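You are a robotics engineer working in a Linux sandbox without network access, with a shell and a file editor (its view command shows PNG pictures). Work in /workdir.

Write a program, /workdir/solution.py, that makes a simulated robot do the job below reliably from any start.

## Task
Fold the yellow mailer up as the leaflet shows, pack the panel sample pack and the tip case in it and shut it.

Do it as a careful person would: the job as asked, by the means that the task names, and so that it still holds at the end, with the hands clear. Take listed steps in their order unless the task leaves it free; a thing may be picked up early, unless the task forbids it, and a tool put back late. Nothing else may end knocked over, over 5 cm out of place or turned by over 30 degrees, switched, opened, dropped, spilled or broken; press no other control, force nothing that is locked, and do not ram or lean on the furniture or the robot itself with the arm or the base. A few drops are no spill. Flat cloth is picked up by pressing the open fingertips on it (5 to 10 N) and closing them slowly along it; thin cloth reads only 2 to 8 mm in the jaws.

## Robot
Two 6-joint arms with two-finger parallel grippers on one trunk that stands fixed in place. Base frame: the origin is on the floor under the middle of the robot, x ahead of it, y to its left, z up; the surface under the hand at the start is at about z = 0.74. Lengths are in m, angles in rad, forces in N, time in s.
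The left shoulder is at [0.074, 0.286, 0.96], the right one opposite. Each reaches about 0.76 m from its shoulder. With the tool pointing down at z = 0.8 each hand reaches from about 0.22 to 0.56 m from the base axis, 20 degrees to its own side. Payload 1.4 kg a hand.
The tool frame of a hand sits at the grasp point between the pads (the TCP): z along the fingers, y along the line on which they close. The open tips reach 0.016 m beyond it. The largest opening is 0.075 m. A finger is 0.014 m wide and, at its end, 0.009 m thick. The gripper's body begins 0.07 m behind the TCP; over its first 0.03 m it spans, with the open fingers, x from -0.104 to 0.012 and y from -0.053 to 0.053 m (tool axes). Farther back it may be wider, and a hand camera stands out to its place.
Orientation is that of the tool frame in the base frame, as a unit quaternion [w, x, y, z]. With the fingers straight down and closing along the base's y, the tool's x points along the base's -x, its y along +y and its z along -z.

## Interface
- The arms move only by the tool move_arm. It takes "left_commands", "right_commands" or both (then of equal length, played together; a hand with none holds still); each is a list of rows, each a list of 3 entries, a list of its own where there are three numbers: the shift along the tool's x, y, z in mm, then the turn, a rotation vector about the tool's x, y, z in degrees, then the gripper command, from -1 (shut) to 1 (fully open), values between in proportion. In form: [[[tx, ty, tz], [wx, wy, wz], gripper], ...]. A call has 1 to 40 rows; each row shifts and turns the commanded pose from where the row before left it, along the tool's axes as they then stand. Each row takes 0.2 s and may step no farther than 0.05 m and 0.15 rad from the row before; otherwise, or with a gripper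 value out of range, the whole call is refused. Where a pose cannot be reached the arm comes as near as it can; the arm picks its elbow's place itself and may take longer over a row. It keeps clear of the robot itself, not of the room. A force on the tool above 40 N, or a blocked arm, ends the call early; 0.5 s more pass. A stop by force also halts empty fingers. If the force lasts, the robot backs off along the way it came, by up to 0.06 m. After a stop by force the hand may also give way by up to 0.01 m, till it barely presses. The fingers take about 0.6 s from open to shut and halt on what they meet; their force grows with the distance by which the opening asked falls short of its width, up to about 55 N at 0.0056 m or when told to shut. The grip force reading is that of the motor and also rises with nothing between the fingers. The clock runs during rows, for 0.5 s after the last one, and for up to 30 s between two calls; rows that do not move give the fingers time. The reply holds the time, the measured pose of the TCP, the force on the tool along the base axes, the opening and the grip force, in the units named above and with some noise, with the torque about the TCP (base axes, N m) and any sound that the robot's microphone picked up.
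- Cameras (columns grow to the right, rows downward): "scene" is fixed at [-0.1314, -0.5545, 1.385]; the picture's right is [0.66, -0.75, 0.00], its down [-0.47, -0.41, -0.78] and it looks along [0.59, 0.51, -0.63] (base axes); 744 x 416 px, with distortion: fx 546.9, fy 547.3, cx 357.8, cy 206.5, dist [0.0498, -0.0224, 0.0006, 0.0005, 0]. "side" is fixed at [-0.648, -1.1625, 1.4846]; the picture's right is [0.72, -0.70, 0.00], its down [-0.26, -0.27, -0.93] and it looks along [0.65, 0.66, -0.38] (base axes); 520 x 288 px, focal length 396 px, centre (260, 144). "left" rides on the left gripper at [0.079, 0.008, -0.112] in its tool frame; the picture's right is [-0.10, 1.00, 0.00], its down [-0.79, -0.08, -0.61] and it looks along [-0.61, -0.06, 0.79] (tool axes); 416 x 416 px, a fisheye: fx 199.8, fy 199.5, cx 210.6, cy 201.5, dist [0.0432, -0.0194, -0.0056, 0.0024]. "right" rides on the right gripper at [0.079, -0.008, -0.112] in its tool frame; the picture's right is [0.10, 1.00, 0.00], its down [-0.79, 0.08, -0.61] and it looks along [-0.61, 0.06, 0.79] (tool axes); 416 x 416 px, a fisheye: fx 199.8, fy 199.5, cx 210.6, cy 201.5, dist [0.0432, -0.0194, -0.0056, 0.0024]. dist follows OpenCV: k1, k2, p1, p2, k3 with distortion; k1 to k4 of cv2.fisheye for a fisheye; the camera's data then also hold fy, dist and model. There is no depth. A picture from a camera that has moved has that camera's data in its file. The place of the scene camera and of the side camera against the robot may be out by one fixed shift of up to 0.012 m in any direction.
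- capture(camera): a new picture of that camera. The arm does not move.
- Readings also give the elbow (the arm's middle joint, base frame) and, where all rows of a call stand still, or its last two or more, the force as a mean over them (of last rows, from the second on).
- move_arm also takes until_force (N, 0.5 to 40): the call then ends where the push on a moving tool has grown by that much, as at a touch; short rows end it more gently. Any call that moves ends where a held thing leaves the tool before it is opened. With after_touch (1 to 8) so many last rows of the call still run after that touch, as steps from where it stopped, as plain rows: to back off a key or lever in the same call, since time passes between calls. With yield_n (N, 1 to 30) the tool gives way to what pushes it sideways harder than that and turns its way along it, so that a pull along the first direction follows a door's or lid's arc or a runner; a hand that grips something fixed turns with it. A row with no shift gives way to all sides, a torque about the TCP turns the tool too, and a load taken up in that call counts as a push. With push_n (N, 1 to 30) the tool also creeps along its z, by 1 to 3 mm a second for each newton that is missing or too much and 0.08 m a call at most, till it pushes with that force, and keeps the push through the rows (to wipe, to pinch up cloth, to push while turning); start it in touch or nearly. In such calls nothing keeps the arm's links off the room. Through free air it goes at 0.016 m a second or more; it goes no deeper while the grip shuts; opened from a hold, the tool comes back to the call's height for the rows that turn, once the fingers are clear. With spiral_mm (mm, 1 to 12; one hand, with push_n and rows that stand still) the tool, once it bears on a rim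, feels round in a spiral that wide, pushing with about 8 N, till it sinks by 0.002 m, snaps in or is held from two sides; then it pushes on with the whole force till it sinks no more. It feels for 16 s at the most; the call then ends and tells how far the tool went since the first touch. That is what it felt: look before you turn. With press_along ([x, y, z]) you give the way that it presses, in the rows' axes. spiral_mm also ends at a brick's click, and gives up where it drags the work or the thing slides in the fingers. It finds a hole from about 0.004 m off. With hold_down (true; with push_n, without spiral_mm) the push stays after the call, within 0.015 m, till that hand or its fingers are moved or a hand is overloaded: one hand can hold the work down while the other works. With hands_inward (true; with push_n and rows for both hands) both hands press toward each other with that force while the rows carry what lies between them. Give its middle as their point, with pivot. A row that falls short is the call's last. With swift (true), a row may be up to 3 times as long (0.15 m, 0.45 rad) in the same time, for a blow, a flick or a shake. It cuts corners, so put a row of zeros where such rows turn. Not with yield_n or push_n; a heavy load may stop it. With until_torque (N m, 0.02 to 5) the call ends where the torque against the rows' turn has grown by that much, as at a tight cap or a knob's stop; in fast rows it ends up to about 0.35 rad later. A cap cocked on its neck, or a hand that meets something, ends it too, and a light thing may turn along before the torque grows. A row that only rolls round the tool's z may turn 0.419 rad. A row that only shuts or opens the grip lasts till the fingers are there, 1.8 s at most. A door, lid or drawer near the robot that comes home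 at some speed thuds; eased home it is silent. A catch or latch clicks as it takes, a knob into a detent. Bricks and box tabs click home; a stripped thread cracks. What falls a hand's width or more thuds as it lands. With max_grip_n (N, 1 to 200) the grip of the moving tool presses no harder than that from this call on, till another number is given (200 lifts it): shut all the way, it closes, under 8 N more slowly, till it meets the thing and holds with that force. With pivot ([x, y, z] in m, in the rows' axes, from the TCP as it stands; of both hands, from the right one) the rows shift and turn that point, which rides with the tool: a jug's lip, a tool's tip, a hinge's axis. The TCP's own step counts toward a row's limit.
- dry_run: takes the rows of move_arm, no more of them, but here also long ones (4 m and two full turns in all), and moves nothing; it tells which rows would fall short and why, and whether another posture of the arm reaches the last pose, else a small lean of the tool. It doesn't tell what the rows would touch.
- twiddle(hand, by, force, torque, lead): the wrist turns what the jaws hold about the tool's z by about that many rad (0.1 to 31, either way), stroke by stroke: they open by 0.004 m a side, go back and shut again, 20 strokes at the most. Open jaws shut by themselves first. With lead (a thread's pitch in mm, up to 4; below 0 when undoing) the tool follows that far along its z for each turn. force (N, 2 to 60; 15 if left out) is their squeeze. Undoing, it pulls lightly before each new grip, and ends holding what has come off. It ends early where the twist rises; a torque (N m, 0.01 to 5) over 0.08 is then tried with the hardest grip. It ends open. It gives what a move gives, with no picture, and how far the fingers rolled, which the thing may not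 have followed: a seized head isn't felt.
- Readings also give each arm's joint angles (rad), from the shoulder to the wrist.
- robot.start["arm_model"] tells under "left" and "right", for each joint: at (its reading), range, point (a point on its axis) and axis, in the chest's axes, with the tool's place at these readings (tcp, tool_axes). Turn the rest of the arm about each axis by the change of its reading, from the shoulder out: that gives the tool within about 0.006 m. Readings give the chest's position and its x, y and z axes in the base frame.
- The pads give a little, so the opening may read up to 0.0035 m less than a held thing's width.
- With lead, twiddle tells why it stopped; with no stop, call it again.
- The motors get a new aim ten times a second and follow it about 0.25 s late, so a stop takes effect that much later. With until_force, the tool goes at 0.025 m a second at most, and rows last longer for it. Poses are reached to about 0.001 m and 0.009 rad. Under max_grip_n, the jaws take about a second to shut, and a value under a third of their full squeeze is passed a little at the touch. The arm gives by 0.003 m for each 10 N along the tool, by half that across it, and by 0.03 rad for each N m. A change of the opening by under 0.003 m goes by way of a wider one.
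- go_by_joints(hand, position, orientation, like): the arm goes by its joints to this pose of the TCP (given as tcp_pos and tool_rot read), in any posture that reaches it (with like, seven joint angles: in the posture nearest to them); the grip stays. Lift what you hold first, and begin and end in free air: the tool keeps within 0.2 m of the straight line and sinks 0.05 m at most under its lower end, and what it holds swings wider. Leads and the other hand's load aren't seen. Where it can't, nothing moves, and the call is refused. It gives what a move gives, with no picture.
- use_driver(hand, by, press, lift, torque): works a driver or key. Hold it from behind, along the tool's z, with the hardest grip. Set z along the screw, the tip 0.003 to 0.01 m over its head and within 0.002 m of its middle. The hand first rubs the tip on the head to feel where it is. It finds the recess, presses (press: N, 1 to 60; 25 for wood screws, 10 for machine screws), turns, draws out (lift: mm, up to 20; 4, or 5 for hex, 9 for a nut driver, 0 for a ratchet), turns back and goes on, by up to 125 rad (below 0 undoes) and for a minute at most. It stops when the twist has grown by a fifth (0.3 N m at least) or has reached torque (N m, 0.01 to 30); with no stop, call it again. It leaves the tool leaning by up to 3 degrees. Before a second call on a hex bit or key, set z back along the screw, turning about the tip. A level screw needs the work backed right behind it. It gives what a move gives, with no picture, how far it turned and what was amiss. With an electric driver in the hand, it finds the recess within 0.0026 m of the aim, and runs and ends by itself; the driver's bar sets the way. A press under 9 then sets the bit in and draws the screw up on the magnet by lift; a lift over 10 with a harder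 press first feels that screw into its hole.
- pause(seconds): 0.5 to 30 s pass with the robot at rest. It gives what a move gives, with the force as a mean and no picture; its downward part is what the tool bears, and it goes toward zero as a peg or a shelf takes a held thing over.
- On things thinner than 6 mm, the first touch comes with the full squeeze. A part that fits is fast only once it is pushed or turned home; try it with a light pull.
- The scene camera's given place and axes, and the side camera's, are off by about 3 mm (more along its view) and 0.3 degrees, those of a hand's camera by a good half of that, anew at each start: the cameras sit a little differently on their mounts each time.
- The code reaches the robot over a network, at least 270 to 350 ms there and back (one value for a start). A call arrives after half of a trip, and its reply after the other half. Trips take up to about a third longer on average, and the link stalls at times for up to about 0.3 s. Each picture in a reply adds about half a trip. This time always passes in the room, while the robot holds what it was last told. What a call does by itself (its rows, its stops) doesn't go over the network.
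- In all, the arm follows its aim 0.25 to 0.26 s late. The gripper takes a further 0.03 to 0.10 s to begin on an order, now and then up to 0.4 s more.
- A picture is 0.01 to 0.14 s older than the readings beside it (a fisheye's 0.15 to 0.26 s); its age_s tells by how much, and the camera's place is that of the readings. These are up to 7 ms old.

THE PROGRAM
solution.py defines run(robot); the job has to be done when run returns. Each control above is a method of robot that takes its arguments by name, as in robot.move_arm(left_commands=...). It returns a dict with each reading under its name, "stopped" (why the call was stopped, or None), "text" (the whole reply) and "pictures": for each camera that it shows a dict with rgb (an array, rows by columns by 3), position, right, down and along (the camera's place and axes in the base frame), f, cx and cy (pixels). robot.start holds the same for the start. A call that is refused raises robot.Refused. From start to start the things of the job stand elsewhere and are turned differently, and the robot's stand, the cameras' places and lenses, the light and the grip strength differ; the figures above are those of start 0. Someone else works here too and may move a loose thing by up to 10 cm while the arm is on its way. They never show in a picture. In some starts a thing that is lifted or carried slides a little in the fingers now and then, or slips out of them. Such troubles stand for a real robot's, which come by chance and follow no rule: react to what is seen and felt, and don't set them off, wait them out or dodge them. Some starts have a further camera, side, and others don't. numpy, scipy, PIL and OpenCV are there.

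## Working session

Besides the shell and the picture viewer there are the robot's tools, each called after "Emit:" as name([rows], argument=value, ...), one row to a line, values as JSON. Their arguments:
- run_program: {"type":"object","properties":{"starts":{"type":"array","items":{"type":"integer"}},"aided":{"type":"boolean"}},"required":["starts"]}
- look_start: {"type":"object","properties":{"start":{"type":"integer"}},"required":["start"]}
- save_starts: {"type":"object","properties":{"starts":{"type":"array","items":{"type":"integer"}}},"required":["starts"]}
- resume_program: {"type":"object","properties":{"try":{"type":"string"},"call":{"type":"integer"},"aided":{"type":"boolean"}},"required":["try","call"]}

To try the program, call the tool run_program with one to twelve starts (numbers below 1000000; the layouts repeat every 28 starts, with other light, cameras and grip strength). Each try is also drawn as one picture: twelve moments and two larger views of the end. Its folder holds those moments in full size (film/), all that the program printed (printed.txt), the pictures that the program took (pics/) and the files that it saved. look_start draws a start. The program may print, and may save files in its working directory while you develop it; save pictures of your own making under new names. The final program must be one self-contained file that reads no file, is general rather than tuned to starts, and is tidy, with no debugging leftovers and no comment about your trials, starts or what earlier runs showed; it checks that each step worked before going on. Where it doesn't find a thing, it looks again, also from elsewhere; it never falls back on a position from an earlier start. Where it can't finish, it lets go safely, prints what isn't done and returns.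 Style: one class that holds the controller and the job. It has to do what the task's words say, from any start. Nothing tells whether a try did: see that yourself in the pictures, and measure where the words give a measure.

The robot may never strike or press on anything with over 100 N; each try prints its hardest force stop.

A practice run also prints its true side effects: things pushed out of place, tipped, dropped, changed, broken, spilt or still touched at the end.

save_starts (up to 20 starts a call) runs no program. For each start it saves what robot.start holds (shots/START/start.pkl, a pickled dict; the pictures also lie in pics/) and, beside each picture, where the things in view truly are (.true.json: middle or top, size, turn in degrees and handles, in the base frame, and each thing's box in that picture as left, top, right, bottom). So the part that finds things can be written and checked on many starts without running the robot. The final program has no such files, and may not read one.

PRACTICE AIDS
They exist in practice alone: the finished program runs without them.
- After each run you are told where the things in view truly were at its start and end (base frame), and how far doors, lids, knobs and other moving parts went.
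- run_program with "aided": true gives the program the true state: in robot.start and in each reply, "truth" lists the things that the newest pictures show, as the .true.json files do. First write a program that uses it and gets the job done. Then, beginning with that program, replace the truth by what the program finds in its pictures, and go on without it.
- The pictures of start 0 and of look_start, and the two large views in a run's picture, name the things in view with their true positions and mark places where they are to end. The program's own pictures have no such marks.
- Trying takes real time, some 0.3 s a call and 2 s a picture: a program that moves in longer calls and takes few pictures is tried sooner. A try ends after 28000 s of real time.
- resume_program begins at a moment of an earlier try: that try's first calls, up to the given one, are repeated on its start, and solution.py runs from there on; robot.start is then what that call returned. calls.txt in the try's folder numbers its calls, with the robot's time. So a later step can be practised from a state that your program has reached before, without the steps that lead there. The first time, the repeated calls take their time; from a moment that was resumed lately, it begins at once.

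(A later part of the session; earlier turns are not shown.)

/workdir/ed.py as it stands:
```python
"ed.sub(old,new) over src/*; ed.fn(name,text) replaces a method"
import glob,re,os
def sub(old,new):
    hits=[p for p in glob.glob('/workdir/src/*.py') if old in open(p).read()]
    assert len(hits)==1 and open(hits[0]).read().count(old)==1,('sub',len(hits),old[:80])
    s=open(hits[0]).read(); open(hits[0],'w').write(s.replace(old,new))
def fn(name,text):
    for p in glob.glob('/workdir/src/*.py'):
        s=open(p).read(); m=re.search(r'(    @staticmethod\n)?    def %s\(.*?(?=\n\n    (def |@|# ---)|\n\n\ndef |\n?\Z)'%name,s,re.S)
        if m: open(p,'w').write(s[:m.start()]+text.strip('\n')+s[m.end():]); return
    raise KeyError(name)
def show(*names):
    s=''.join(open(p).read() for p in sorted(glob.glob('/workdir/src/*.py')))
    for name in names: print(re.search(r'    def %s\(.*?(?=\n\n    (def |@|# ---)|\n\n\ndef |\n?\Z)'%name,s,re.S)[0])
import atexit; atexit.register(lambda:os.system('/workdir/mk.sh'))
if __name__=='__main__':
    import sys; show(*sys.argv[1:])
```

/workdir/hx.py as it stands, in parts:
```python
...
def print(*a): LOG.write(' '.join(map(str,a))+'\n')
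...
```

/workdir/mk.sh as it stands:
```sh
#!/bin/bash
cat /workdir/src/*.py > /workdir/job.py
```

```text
truly, parts that move: yellow mailer tuck flap turns from 90 (shut) to 0 (open) degrees: -0 at the start, -0 to -0 on the way, -0 at the end; yellow mailer lid turns from 90 (shut) to 0 (open) degrees: -0 at the start, -0 to -0 on the way, -0 at the end; yellow mailer right lid wing turns from 90 (shut) to 0 (open) degrees: 0 at the start, 0 to 0 on the way, 0 at the end; yellow mailer front wall turns from 90 (shut) to 0 (open) degrees: 0 at the start, 0 to 0 on the way, 0 at the end; yellow mailer left lid wing turns from 90 (shut) to 0 (open) degrees: 0 at the start, 0 to 0 on the way, 0 at the end; yellow mailer back wall turns from 90 (shut) to 0 (open) degrees: -0 at the start, -0 to -0 on the way, -0 at the end; yellow mailer left front ear turns from 90 (shut) to 0 (open) degrees: -0 at the start, -0 to -0 on the way, 0 at the end; yellow mailer left outer wall turns from 90 (shut) to 0 (open) degrees: -0 at the start, -0 to -0 on the way, 0 at the end
The mailer is folded, packed and shut.

start 136: the program ran to its end; ended at 1227 s after 539 calls; force stops 0; side effects: none; picture: runs/100_start136/film.png
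truly, at the start (base frame, m): yellow mailer middle [0.398, -0.156, 0.741], turned -148.0 degrees; panel sample pack middle [0.55, 0.115, 0.749], turned 170.0 degrees; yellow mailer inside top [0.4, -0.159, 0.743], turned -148.0 degrees; tip case middle [0.737, -0.101, 0.748], turned 7.0 degrees; yellow mailer right outer wall middle [0.299, -0.219, 0.741], turned to -0.0 degrees (shut 90.0, open 0.0); yellow mailer right wall top middle [0.271, -0.236, 0.741], turned to 0.0 degrees (shut 90.0, open 0.0); yellow mailer right back ear middle [0.35, -0.283, 0.741], turned to 0.0 degrees (shut 90.0, open 0.0); yellow mailer right front ear middle [0.263, -0.144, 0.741], turned to -0.0 degrees (shut 90.0, open 0.0); yellow mailer back wall middle [0.443, -0.226, 0.741], turned to -0.0 degrees (shut 90.0, open 0.0); yellow mailer front wall middle [0.354, -0.085, 0.741], turned to 0.0 degrees (shut 90.0, open 0.0); yellow mailer right inner wall middle [0.243, -0.253, 0.741], turned to 0.0 degrees (shut 90.0, open 0.0); yellow mailer right lid wing middle [0.404, -0.349, 0.741], turned to 0.0 degrees (shut 90.0, open 0.0); yellow mailer lid middle [0.487, -0.295, 0.741], turned to -0.0 degrees (shut 90.0, open 0.0); yellow mailer left outer wall middle [0.498, -0.093, 0.741], turned to -0.0 degrees (shut 90.0, open 0.0); yellow mailer left back ear middle [0.534, -0.167, 0.741], turned to 0.0 degrees (shut 90.0, open 0.0); yellow mailer left front ear middle [0.446, -0.028, 0.741], turned to -0.0 degrees (shut 90.0, open 0.0)
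truly, at the end (base frame, m): yellow mailer middle [0.419, -0.097, 0.741], turned -87.0 degrees; panel sample pack middle [0.407, -0.099, 0.752], turned 92.0 degrees; yellow mailer inside top [0.423, -0.096, 0.743], turned -87.0 degrees; tip case middle [0.456, -0.098, 0.751], turned 92.0 degrees; brake nut middle [0.223, -0.407, 0.747], turned -135.0 degrees; driver card middle [0.297, -0.46, 0.76], turned -130.0 degrees; brake disc middle [0.127, -0.361, 0.744], turned -135.0 degrees; pressure washer middle [0.152, -0.449, 0.744], turned -135.0 degrees; wire spool middle [0.23, -0.513, 0.757], turned -135.0 degrees; yellow mailer right wall top middle [0.423, -0.182, 0.801], turned to 87.9 degrees (shut 90.0, open 0.0); feed gear middle [0.071, -0.396, 0.744], turned -135.0 degrees; yellow mailer right front ear middle [0.39, -0.183, 0.771], turned to 89.4 degrees (shut 90.0, open 0.0); yellow mailer right outer wall middle [0.423, -0.185, 0.771], turned to 89.5 degrees (shut 90.0, open 0.0); yellow mailer right inner wall middle [0.423, -0.178, 0.772], turned to 91.4 degrees (shut 90.0, open 0.0); yellow mailer right lid wing middle [0.426, -0.17, 0.777], turned to 98.0 degrees (shut 90.0, open 0.0); feed gear middle [0.028, -0.438, 0.744], turned -135.0 degrees
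truly, parts that move: yellow mailer right outer wall turns from 90 (shut) to 0 (open) degrees: -0 at the start, -0 to -0 on the way, 0 at the end; yellow mailer right wall top turns from 90 (shut) to 0 (open) degrees: 0 at the start, 0 to 0 on the way, 0 at the end; yellow mailer right back ear turns from 90 (shut) to 0 (open) degrees: 0 at the start, 0 to 0 on the way, 0 at the end; yellow mailer right front ear turns from 90 (shut) to 0 (open) degrees: -0 at the start, -0 to -0 on the way, -0 at the end; yellow mailer back wall turns from 90 (shut) to 0 (open) degrees: -0 at the start, -0 to -0 on the way, -0 at the end; yellow mailer front wall turns from 90 (shut) to 0 (open) degrees: 0 at the start, 0 to 0 on the way, 0 at the end; yellow mailer right inner wall turns from 90 (shut) to 0 (open) degrees: 0 at the start, 0 to 0 on the way, 0 at the end; yellow mailer right lid wing turns from 90 (shut) to 0 (open) degrees: 0 at the start, 0 to 0 on the way, 0 at the end
While folding the back wall: stopped in row 7 (right hand): the held thing left the tool.
The mailer is folded, packed and shut.

start 139: the program ran to its end; ended at 3809 s after 1540 calls; force stops 3, the hardest at 51 N; side effects: none; picture: runs/100_start139/film.png
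truly, at the start (base frame, m): yellow mailer middle [0.236, -0.142, 0.741], turned -167.0 degrees; panel sample pack middle [0.52, -0.019, 0.749], turned -46.0 degrees; yellow mailer inside top [0.237, -0.145, 0.743], turned -167.0 degrees; tip case middle [0.6, -0.097, 0.748], turned 159.0 degrees; yellow mailer left back ear middle [0.36, -0.197, 0.741], turned to 0.0 degrees (shut 90.0, open 0.0); yellow mailer left lid wing middle [0.369, -0.281, 0.741], turned to 0.0 degrees (shut 90.0, open 0.0); yellow mailer back wall middle [0.255, -0.223, 0.741], turned to -0.0 degrees (shut 90.0, open 0.0); yellow mailer lid middle [0.273, -0.303, 0.741], turned to -0.0 degrees (shut 90.0, open 0.0); yellow mailer left outer wall middle [0.351, -0.115, 0.741], turned to -0.0 degrees (shut 90.0, open 0.0); yellow mailer left wall top middle [0.383, -0.108, 0.741], turned to 0.0 degrees (shut 90.0, open 0.0); yellow mailer tuck flap middle [0.29, -0.379, 0.741], turned to -0.0 degrees (shut 90.0, open 0.0); yellow mailer left inner wall middle [0.415, -0.101, 0.741], turned to 0.0 degrees (shut 90.0, open 0.0); yellow mailer left front ear middle [0.324, -0.037, 0.741], turned to -0.0 degrees (shut 90.0, open 0.0); yellow mailer right lid wing middle [0.177, -0.325, 0.741], turned to 0.0 degrees (shut 90.0, open 0.0); yellow mailer right back ear middle [0.148, -0.246, 0.741], turned to 0.0 degrees (shut 90.0, open 0.0); yellow mailer front wall middle [0.218, -0.06, 0.741], turned to 0.0 degrees (shut 90.0, open 0.0)
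truly, at the end (base frame, m): yellow mailer middle [0.398, -0.208, 0.741], turned -102.0 degrees; panel sample pack middle [0.23, -0.014, 0.749], turned 0.0 degrees; yellow mailer inside top [0.402, -0.208, 0.743], turned -102.0 degrees; tip case middle [0.427, -0.215, 0.751], turned 81.0 degrees; yellow mailer right wall top middle [0.38, -0.291, 0.801], turned to 83.3 degrees (shut 90.0, open 0.0); yellow mailer right front ear middle [0.348, -0.284, 0.771], turned to 89.4 degrees (shut 90.0, open 0.0); yellow mailer right outer wall middle [0.379, -0.294, 0.771], turned to 89.5 degrees (shut 90.0, open 0.0); yellow mailer right inner wall middle [0.381, -0.287, 0.772], turned to 96.0 degrees (shut 90.0, open 0.0); driver card middle [0.191, -0.424, 0.76], turned -130.0 degrees; yellow mailer right lid wing middle [0.391, -0.282, 0.776], turned to 97.8 degrees (shut 90.0, open 0.0); yellow mailer lid middle [0.406, -0.209, 0.798], turned to 99.3 degrees (shut 90.0, open 0.0); yellow mailer front wall middle [0.342, -0.196, 0.771], turned to 85.4 degrees (shut 90.0, open 0.0); brake nut middle [0.117, -0.371, 0.747], turned -135.0 degrees; yellow mailer tuck flap middle [0.351, -0.198, 0.77], turned to 79.2 degrees (shut 90.0, open 0.0); wire spool middle [0.124, -0.477, 0.757], turned -135.0 degrees; yellow mailer back wall middle [0.454, -0.219, 0.771], turned to 83.2 degrees (shut 90.0, open 0.0)
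truly, parts that move: yellow mailer left back ear turns from 90 (shut) to 0 (open) degrees: 0 at the start, 0 to 0 on the way, 0 at the end; yellow mailer left lid wing turns from 90 (shut) to 0 (open) degrees: 0 at the start, 0 to 0 on the way, 0 at the end; yellow mailer back wall turns from 90 (shut) to 0 (open) degrees: -0 at the start, -0 to -0 on the way, -0 at the end; yellow mailer lid turns from 90 (shut) to 0 (open) degrees: -0 at the start, -0 to -0 on the way, -0 at the end; yellow mailer left outer wall turns from 90 (shut) to 0 (open) degrees: -0 at the start, -0 to -0 on the way, 0 at the end; yellow mailer left wall top turns from 90 (shut) to 0 (open) degrees: 0 at the start, 0 to 0 on the way, -0 at the end; yellow mailer tuck flap turns from 90 (shut) to 0 (open) degrees: -0 at the start, -0 to -0 on the way, -0 at the end; yellow mailer left inner wall turns from 90 (shut) to 0 (open) degrees: 0 at the start, 0 to 0 on the way, -0 at the end
While folding the back wall: the front is out of the right hand's reach.
While folding the back wall: the front is out of the right hand's reach.
While folding the back wall: the front is out of the right hand's reach.
While folding the back wall: the front is out of the right hand's reach.
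While folding the back wall: the front is out of the right hand's reach.
While folding the back wall: the front is out of the right hand's reach.
While rolling the left wall: stopped in row 11 (left hand): the force on the tool passed its limit at 42 N (the readings are from after the stop).
While rolling the left wall: stopped in row 8 (left hand): the force on the tool passed its limit at 40 N (the readings are from after the stop).
While packing the tip case: the tip case is not in the left hand.
While packing the sample pack: stopped in row 6 (right hand): the force on the tool passed its limit at 51 N (the readings are from after the stop).
The mailer is folded, packed and shut.
```

```bash
cd /workdir; python3 ed.py crease_back turn_front raise_curled raise_flap roll_jaws match loose_creases | cut -c1-175; cat mt.py | cut -c1-200; for r in 124 128 133 139; do ls runs/100_start$r/film | tr '\n' ' '; echo; done
```

```text
    def crease_back(self):
        """One hand pins the back wall while the other, which holds the front wall, shuts the blank like a book."""
        def swung(angle, lean, radius):
            out, up = radius * polar(angle)
            return self.box() @ frame(turn((-np.radians(lean), 0, 0)), (0, 54 - out, up)) @ frame(place=(0, 54, 0)) @ hold

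        def swing(start, end, **options):
            goals = [swung(*goal) for goal in np.linspace(start, end, int(np.abs(np.subtract(end, start)).max() / 8) + 2)[1:]]
            self.move(side, *goals, step=8, **options)
            self.note("swing%d" % end[0], side)

        def reached():
            """Where the floor's front crease has got to: how far behind the back one, and how high."""
            return apply(inverse(self.box()) @ self.true_pose(side) @ inverse(hold), (0, -54, 0))[1:] - (54, 0)

        if self.angle("front") < 31:
            return self.raise_front()
        side = self.better_side("book")
        self.bring("book", side, side)
        self.take(side, "front")
        if self.fitness("book", side, self.state[BOX][None])[0] < 5:
            self.bring("book", side, side, regrip=False)
            self.take(side, "front")
        self.pin(-side, (60, 100), (38, 14), 18)
        self.rebase(side)
        hold, pressing = inverse(self.box()) @ self.true_pose(side), lambda: dict(push_n=9, press_along=self.downward(side))
        try:
            swing((0, 0, 108), (106, 12, 106), slack=30)
            led = 106
            while reached()[0] < 8 and led < 125:
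                swing((led, 12, 106), (led + 6, 12, 106), slack=30)
                led += 6
        except Mishap:
            led = np.degrees(np.arctan2(reached()[1], -reached()[0]))
            swing((led, 0, 108), (4, 0, 108), slack=45)
            self.let_go(-side, {"back": (.4 * led, 10)})
            raise
        self.push(side, 3, 7, hold_down=True)
        self.rebase(-side)
        self.move(-side, self.true_pose(-side) @ frame(place=(0, 0, -30)), self.at((-side * 115, 114, 85), 90 + 90 * side, (-side * 34, 4)),
                  self.at((-side * 150, 115, 130), 90 + 90 * side, (-side * 30, -8)))
        del self.holding[-side]
        self.park(-side)
        self.note("left", side)
        swing((led, 12, 106), (128, 12, 106), **pressing())
        self.rebase(side)
        for led in (134, 140, 144, 148, 152, 156):
            if reached()[1] > 64:
                swing((led - 1, 12, 108), (led, 12, 108))
        self.wait(6)
        self.move(side, swung(120, 6, 118))
        self.rebase(side)
        swing((120, 6, 118), (92, -32, 112))
        self.push(side, 5, 8)
        swing((92, -32, 108), (55, -22, 108), **pressing())
        self.rebase(side)
        swing((55, -22, 108), (30, -10, 108))
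        swing((30, -10, 108), (6, 0, 108))
        self.placed(side, hold, {"back": (68, 8), "front": (82, 6)})
        if self.angle("back") > 45:
            self.bring("front", side, side)
            if self.holding.get(side, ("",))[0] == "front":
                upright = self.grip_poses(*self.holding[side])[-1]
                leans = [lean for lean in range(0, 33, 4) if self.ease(side, self.box() @ leaning(-lean) @ upright) > 0]
                self.turn_front(side, *[90 + max(leans, default=0)] * 2, 88)
            self.let_go(side, {"back": (68, 8)})
    def turn_front(self, side, *angles):
        """Turn the front wall, which the hand holds, through some angles."""
        self.rebase(side)
        flat = leaning(self.angle("front")) @ inverse(self.box()) @ self.true_pose(side)
        stops = np.r_[self.angle("front"), angles]
        self.move(side, *[self.box() @ leaning(-angle) @ flat for angle in np.linspace(stops[:-1], stops[1:], 7).T.ravel()], step=4)
        self.watch(side, {"front": (angles[-1], 4)}, 5)
    def raise_curled(self, side):
        """Bring a side flap that has come unrolled upright again, with the outer finger under its curl."""
        def behind(angle, opening, gap=0.0):
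            x, z = (88.2, 1.4) + 61 * polar(angle) - min(4 + angle / 5, 12) * polar(55) + (9 if opening == 0 else 0) * polar(-35)
            return self.roll_jaws(side, x + gap, max(z, 5), 35, opening, 1)

        start = min(self.angle("outer" + END[side]), 85)
        opening = 72 * (start > 35)
        self.approach(side, raised(behind(start, opening, 15)[0], 75), opening)
        self.press_down(-side, 6)
        self.move(side, behind(start, opening, 15))
        self.move(side, *[behind(angle, opening) for angle in np.linspace(start, 90, 6)], step=5)
        self.note("curled", side)
        if not opening:
            self.wait(4)
            self.move(side, behind(70, 0), behind(45, 0, 5), behind(35, 0, 15))
            self.rise(side, 100)
            raise Mishap("the side flap had come down")
    def raise_flap(self, side):
        """Tip the box to get the fingers under a side flap's edge, raise the flap and bend its upper part inward."""
        def under(angle, deep, gap=0.0):
            x, z = (88.2, 0) + 122.8 * polar(angle) - deep * polar(50) + (9 + deep / 6) * polar(-40)
            return jaws(x + gap, z + 2, 40, 0)

        jaws, outer = partial(self.roll_jaws, side), self.angle("outer" + END[side])
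        start = max(outer, 20)
        if start > 55 or self.angle("top" + END[side]) + self.angle("inner" + END[side]) > 40:
            self.approach(side, raised(jaws(150, 86, 38, 44)[0], 30), 44)
            self.press_down(-side, 6)
            self.move(side, jaws(150, 86, 38, 44))
        else:
            self.approach(side, raised(under(start, 30, 30)[0], 80), 0)
            self.rebase(-side)
            hold, edge = raised(self.true_pose(-side), 6), self.box() @ frame(place=(-side * 88.2, 0, 0))
            self.move(-side, hold, edge @ frame(turn((0, np.radians(-side * 11 * (outer < 18)), 0))) @ inverse(edge) @ hold)
            self.move(side, under(start, 30, 30), under(start, 30))
            self.move(-side, hold)
            self.press_down(-side, 6)
            self.move(side, *[under(*goal) for goal in ((30, 27), (40, 24), (48, 22), (57, 20)) if goal[0] > start], jaws(139, 85, 40, 0), step=6)
            self.note("raised", side)
        self.move(side, jaws(121, 86, 40, 20 + self.opening[side] / 2), jaws(104, 84, 36, 48), jaws(92, 82, 32, 60), step=6)
        self.note("upright", side, side * self.width(side) / 2)
        self.move(side, jaws(76, 79, 35, 58), jaws(64, 73, 35, 48), step=4)
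    def roll_jaws(self, side, x, z, lean, opening, finger=-1):
        """A hand at a side flap, with the end of the inner (-1) or outer (1) finger's pad at that place."""
        return self.at((side * x, -8, z + 3), -90, (side * lean, -33), -finger * side * opening / 2), opening
    def match(self, shot, touched=()):
        """Update the state from a picture, also where the box has moved or touched creases stand otherwise than expected.

        Gives the share of the card's outline that stays unexplained.
        """
        prior, results = (self.state, self.cov), []

        def attempt(place, shift, yaw, angles):
            self.state, self.cov = prior[0].copy(), prior[1].copy()
            self.state[BOX] = place
            self.box_may_have_moved(min(shift, 8), min(yaw, 4))
            for name, angle in angles.items():
                self.expect(name, angle, 6)
            start, information = self.state.copy(), np.linalg.inv(self.cov)
            found = self.fit(shot)
            change = self.state - start
            change[SHOT] = 0
            surprise = change @ information @ change
            handicap = shift / 5 + np.abs(start - prior[0])[FOLD:].sum() / 5 + surprise / 2 + 60 * (found <= .5)
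            results.append((self.agreement(shot, self.state) - handicap, self.misfit(shot), surprise < 12 and found > .55, self.state, self.cov))

        held = any(grip[0] not in ITEMS for grip in self.holding.values())
        for shift, yaw in ((0, 0), (24, 10), (130, 40))[:3 - held]:
            self.state = prior[0]
            place = self.search(shot, shift, yaw)[0][BOX] if shift else prior[0][BOX]
            attempt(place, shift, yaw, {})
            angles = {}
            for name in touched:
                angle = self.scan(shot, name, prior[0][FOLD + INDEX[name]])
                if angle is not None:
                    self.state = self.state.copy()
                    angles[name] = self.state[FOLD + INDEX[name]] = angle
            if angles:
                attempt(place, shift, yaw, angles)
            for names in ([part + end for part in ("outer", "top", "inner")] for end in "+-"):
                if names[2] in touched and prior[0][FOLD + INDEX[names[2]]] > 30 and min(result[1] for result in results) > .02:
                    for roll in ((50, 52, 62), (30, 54, 64), (12, 55, 66), (90, 75, 105)):
                        attempt(place, shift, yaw, dict(zip(names, roll)))
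            _, wrong, sound, self.state, self.cov = max(results, key=lambda result: result[0])
            if wrong < (.02 if sound else .04 * (shift > 0)):
                break
        self.why = [(round(r[0]), round(float(r[1]), 3)) for r in results]
        return wrong
    def loose_creases(self):
        """The creases that no finished side wall holds."""
        held = [name + END[side] for side in self.locked for name in ("front ear", "back ear", "outer", "top", "inner")]
        return [name for name in list(PANELS)[1:] if name not in held + ["front", "back"] * len(self.locked)]
"mt.py RUN t0 t1 n : montage of pictures between robot times"
import sys,glob,cv2,numpy as np
d='/workdir/runs/'+sys.argv[1]; fs=[f for f in sorted(glob.glob(d+'/pics/*.png'),key=lambda f:int(f.split('/')[-1].split('_')[0])) if not f.split('/')[-1].startswith('000')]
cs=[(int(l.split()[0]),float(l.split()[1])) for l in open(d+'/calls.txt') if 'capture' in l]
sel=[(f,c) for f,c in zip(fs,cs) if float(sys.argv[2])<=c[1]<=float(sys.argv[3])]; n=int(sys.argv[4])
if len(sel)>n: sel=[sel[int(i)] for i in np.linspace(0,len(sel)-1,n)]
T=[]
for f,c in sel:
    im=cv2.resize(cv2.imread(f),(300,300),interpolation=cv2.INTER_AREA)[:230]; cv2.putText(im,'#%d %ds %s'%(*c,f.split('_')[-1][0]),(4,14),0,.5,(0,0,255),1); T.append(im)
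k=5; T+=[0*T[0]]*(-len(T)%k)
cv2.imwrite('/workdir/v/%s.png'%(sys.argv[5] if len(sys.argv)>5 else 'm'),np.vstack([np.hstack(T[i:i+k]) for i in range(0,len(T),k)]))
00_0s.png 01_64s.png 02_143s.png 03_265s.png 04_415s.png 05_665s.png 06_1011s.png 07_1273s.png 08_1603s.png 09_2104s.png 10_2603s.png 11_3152s.png 
00_0s.png 01_57s.png 02_99s.png 03_191s.png 04_308s.png 05_502s.png 06_705s.png 07_986s.png 08_1258s.png 09_1584s.png 10_1865s.png 11_2248s.png 
00_0s.png 01_60s.png 02_111s.png 03_195s.png 04_327s.png 05_509s.png 06_786s.png 07_971s.png 08_1202s.png 09_1487s.png 10_1835s.png 11_2239s.png 
00_0s.png 01_86s.png 02_165s.png 03_338s.png 04_675s.png 05_935s.png 06_1286s.png 07_1591s.png 08_2178s.png 09_2980s.png 10_3305s.png 11_3809s.png 
```

View /workdir/runs/100_start128/film.png

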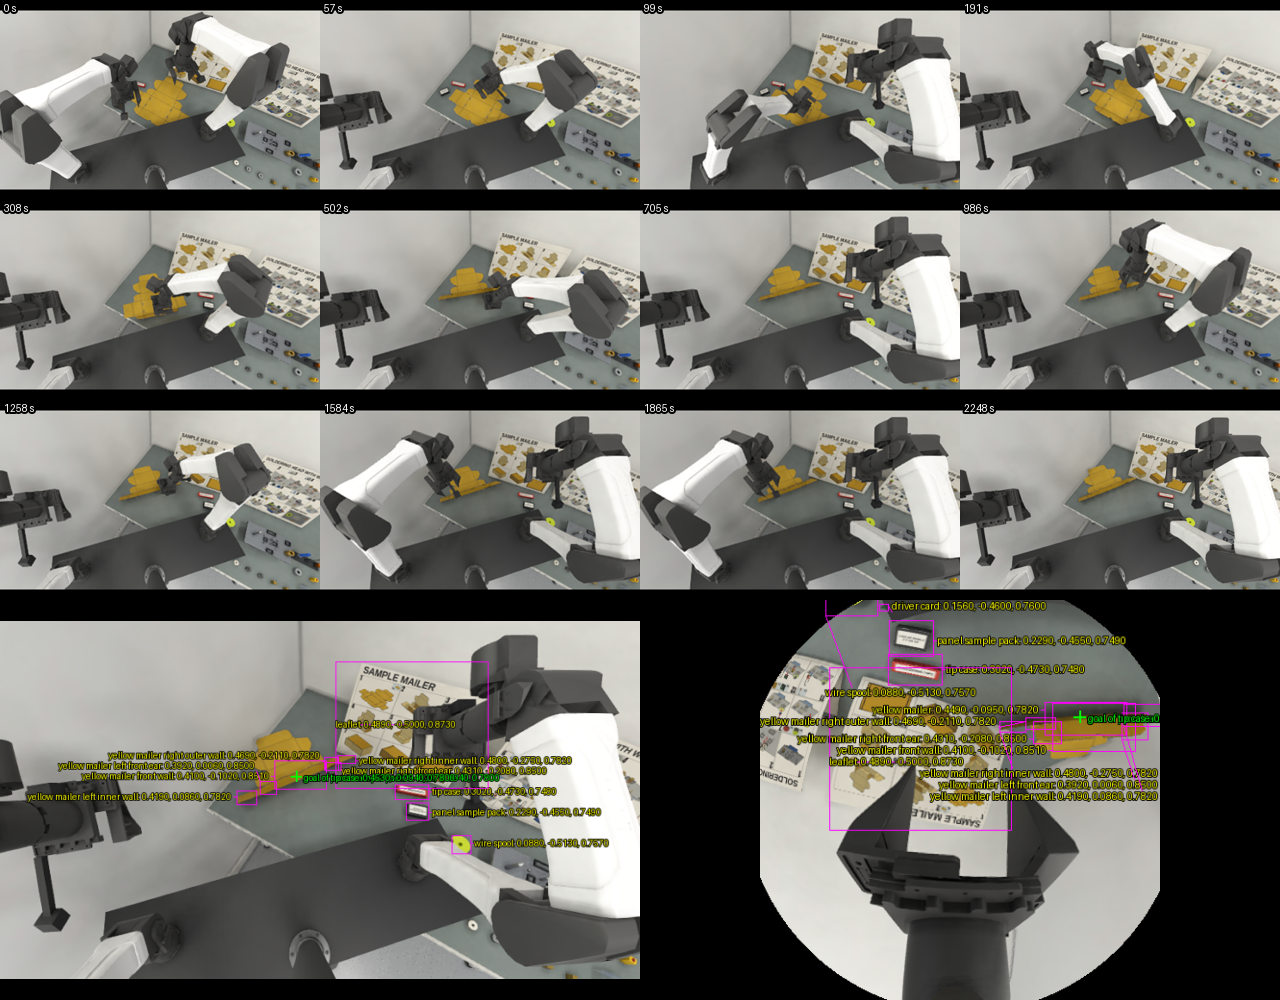

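```bash
cd /workdir && for r in 124 128 125; do echo "== $r"; n=$(grep -n "pause" runs/100_start$r/calls.txt | awk -F: '{print $1}' | tr '\n' ' '); echo "pauses at $n"; python3 - $r <<'P'
import sys
L=[l.split() for l in open(f'/workdir/runs/100_start{sys.argv[1]}/calls.txt')]
# longest stretch without capture
best=[];cur=[]
for i,l in enumerate(L[:330]):
    if l[3]=='capture':
        if len(cur)>13: print(' '.join('%s:%.1f%s'%(L[j][0],float(L[j][1])-float(L[j-1][1]),L[j][3][0]) for j in cur),'t',l[1])
        cur=[]
    else: cur.append(i)
P
done; python3 mt.py 100_start133 0 99999 99999 x >/dev/null; python3 mt.py 100_start133 760 1150 20 a; python3 mt.py 100_start139 2150 3500 30 b
```

```text
== 124
pauses at 73 89 104 119 134 149 163 249 
228:2.1m 229:1.1m 230:1.1m 231:1.1m 232:2.3m 233:1.5m 234:1.5m 235:1.3m 236:6.5m 237:1.3m 238:1.2m 239:1.3m 240:1.3m 241:1.4m 242:4.3m 243:5.0m 244:1.0m 245:1.9m 246:1.3m 247:1.0m 248:1.1m 249:6.9p 250:2.0m 251:3.0m 252:1.8m 253:2.9m 254:3.1m 255:2.2m 256:2.3m t 594.2
== 128
pauses at 60 74 
80:2.0m 81:1.0m 82:2.2m 83:1.0m 84:1.8m 85:1.1m 86:4.3m 87:1.9m 88:7.3m 89:1.5m 90:1.1m 91:1.6m 92:1.8m 93:1.7m t 221.9
97:2.3m 98:1.0m 99:1.0m 100:1.5m 101:1.1m 102:1.0m 103:1.0m 104:3.2m 105:1.8m 106:9.0m 107:1.0m 108:1.5m 109:1.0m 110:1.6m 111:2.8m 112:1.6m t 265.3
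145:2.0m 146:1.8m 147:1.0m 148:1.1m 149:2.2m 150:1.4m 151:1.4m 152:1.3m 153:6.5m 154:1.4m 155:4.4m 156:5.0m 157:2.1m 158:2.2m 159:1.3m 160:1.0m 161:1.0m 162:1.2m 163:2.2m 164:1.4m 165:1.1m 166:1.8m 167:1.0m 168:1.0m 169:4.2m 170:3.5m t 387.8
== 125
pauses at 58 73 87 173 205 224 233 242 264 273 282 468 499 531 
127:2.3m 128:1.4m 129:1.1m 130:1.0m 131:1.0m 132:3.3m 133:1.8m 134:7.2m 135:1.7m 136:1.0m 137:1.0m 138:1.7m 139:2.0m 140:1.6m t 323.9
156:2.1m 157:1.0m 158:1.0m 159:1.1m 160:2.2m 161:1.5m 162:1.4m 163:1.2m 164:6.5m 165:1.4m 166:4.3m 167:5.6m 168:2.0m 169:1.4m 170:1.3m 171:1.0m 172:1.1m 173:6.9p 174:2.0m 175:3.1m 176:1.8m 177:2.9m 178:3.3m 179:2.4m t 416.8
303:1.8m 304:3.1m 305:1.3m 306:2.2m 307:1.5m 308:1.2m 309:4.5m 310:2.1m 311:2.8m 312:2.3m 313:1.9m 314:3.0m 315:3.0m 316:2.7m 317:6.2m 318:2.7m 319:1.6m t 750.9
```

View /workdir/v/a.png

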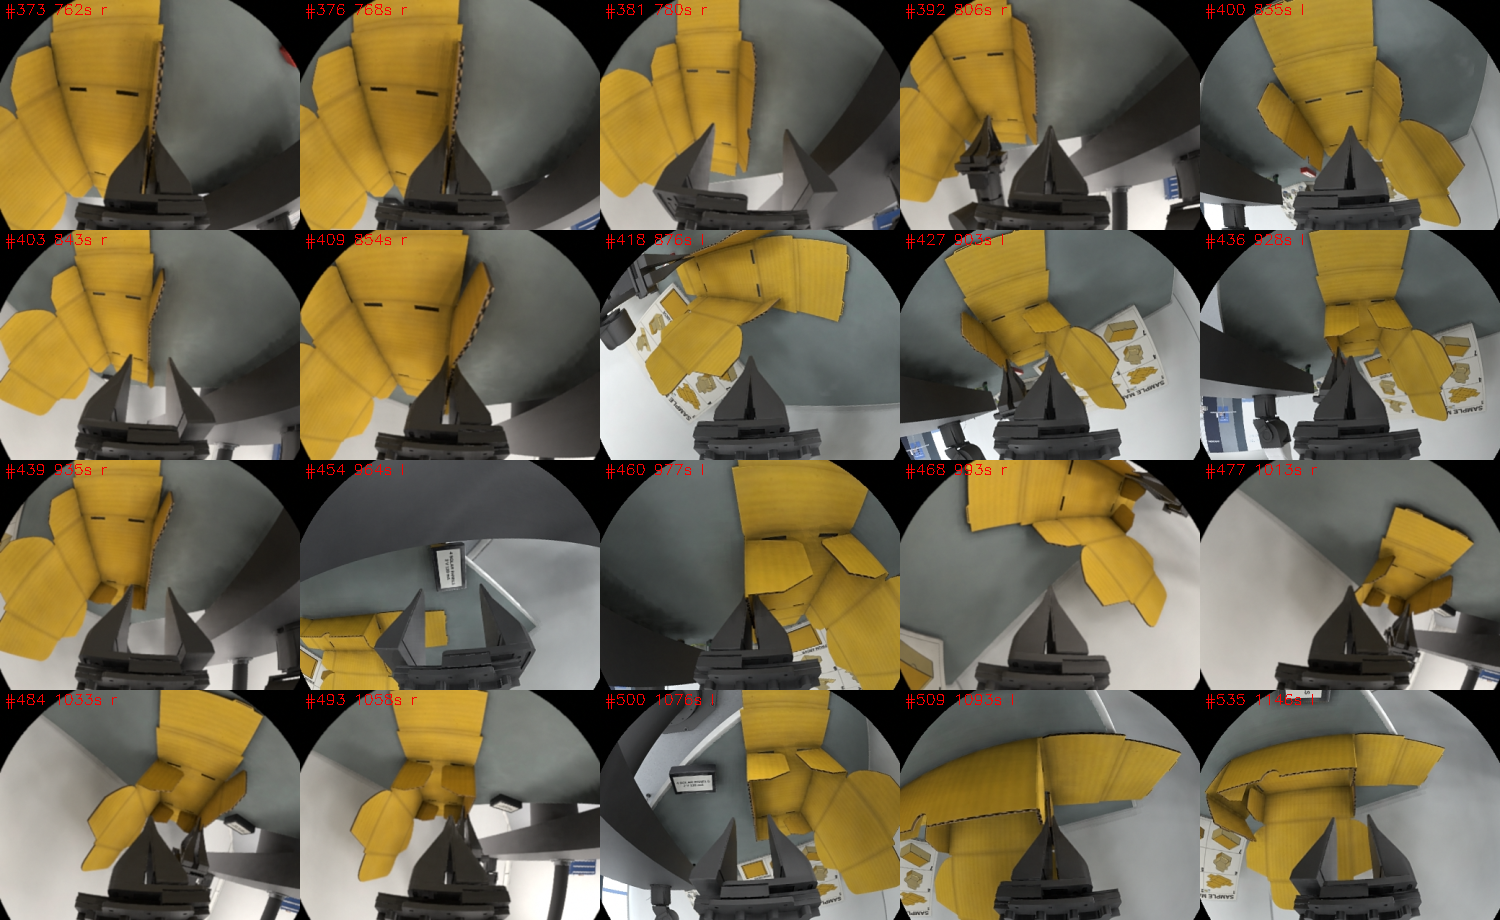

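View /workdir/v/b.png

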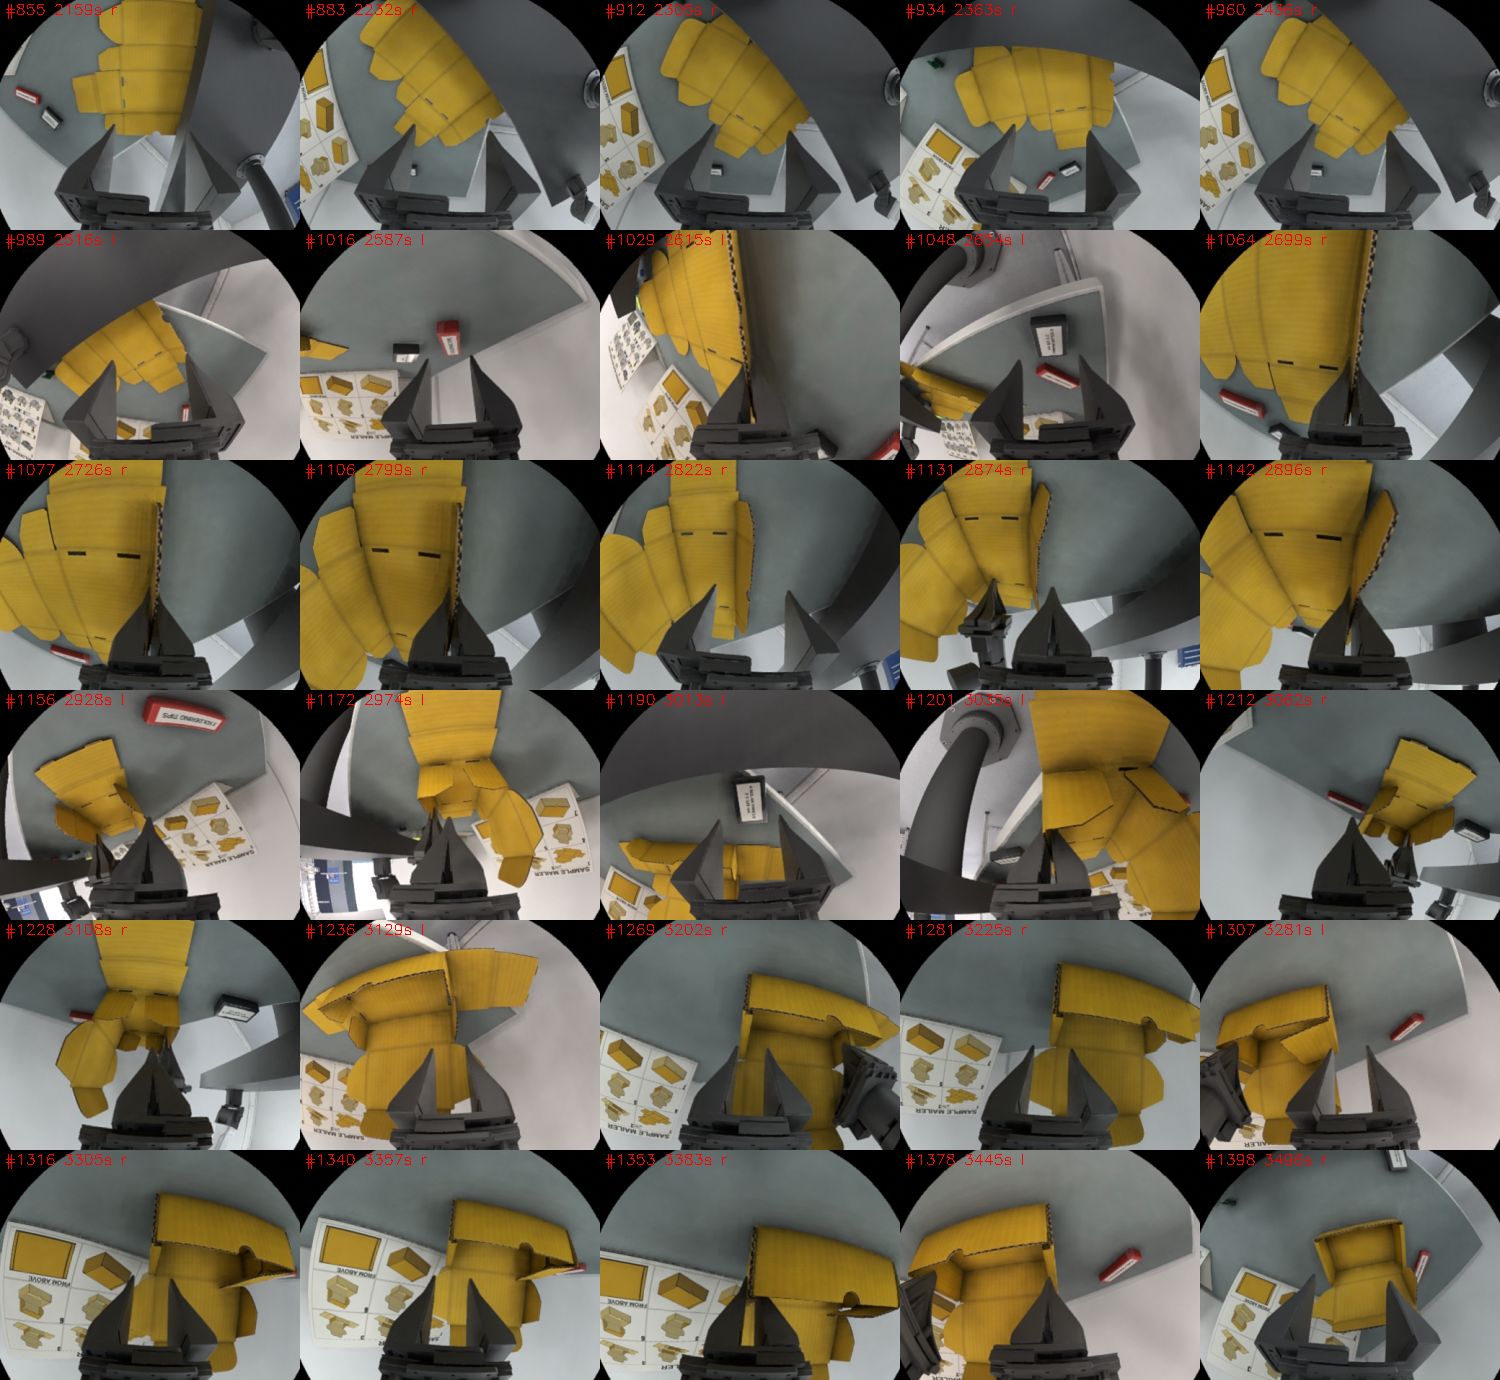

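```bash
cd /workdir && python3 mt.py 100_start133 1095 1330 10 a; python3 mt.py 100_start139 3490 3660 20 b; python3 - <<'P'
import cv2,numpy as np
cv2.imwrite('/workdir/v/a.png',np.vstack([cv2.imread('/workdir/v/a.png'),cv2.imread('/workdir/v/b.png')]))
P
sed -n 510,537p runs/100_start133/calls.txt | awk '{printf "%s:%s%s ",$1,$2,substr($4,1,1)}'; python3 ed.py inside
```

```text
510:1097.6m 511:1098.0c 512:1099.9m 513:1103.3m 514:1104.8m 515:1107.1m 516:1108.6m 517:1109.8m 518:1114.6m 519:1116.8m 520:1120.2m 521:1122.5m 522:1124.5m 523:1127.3m 524:1128.4m 525:1130.0m 526:1131.2m 527:1133.6m 528:1134.7m 529:1135.8m 530:1136.9m 531:1138.1m 532:1141.7m 533:1143.4m 534:1145.8m 535:1146.1c 536:1150.7m 537:1154.5m     def inside(self, pose, name):
        """Whether an item at that pose lies on the box's floor, within its walls."""
        corners = apply(inverse(self.box()) @ pose, lattice((-.5, .5), (-.5, .5), 0).reshape(-1, 3) * self.sizes[name])
        return bool((np.abs(corners[:, :2]) < (86, 59)).all())
```

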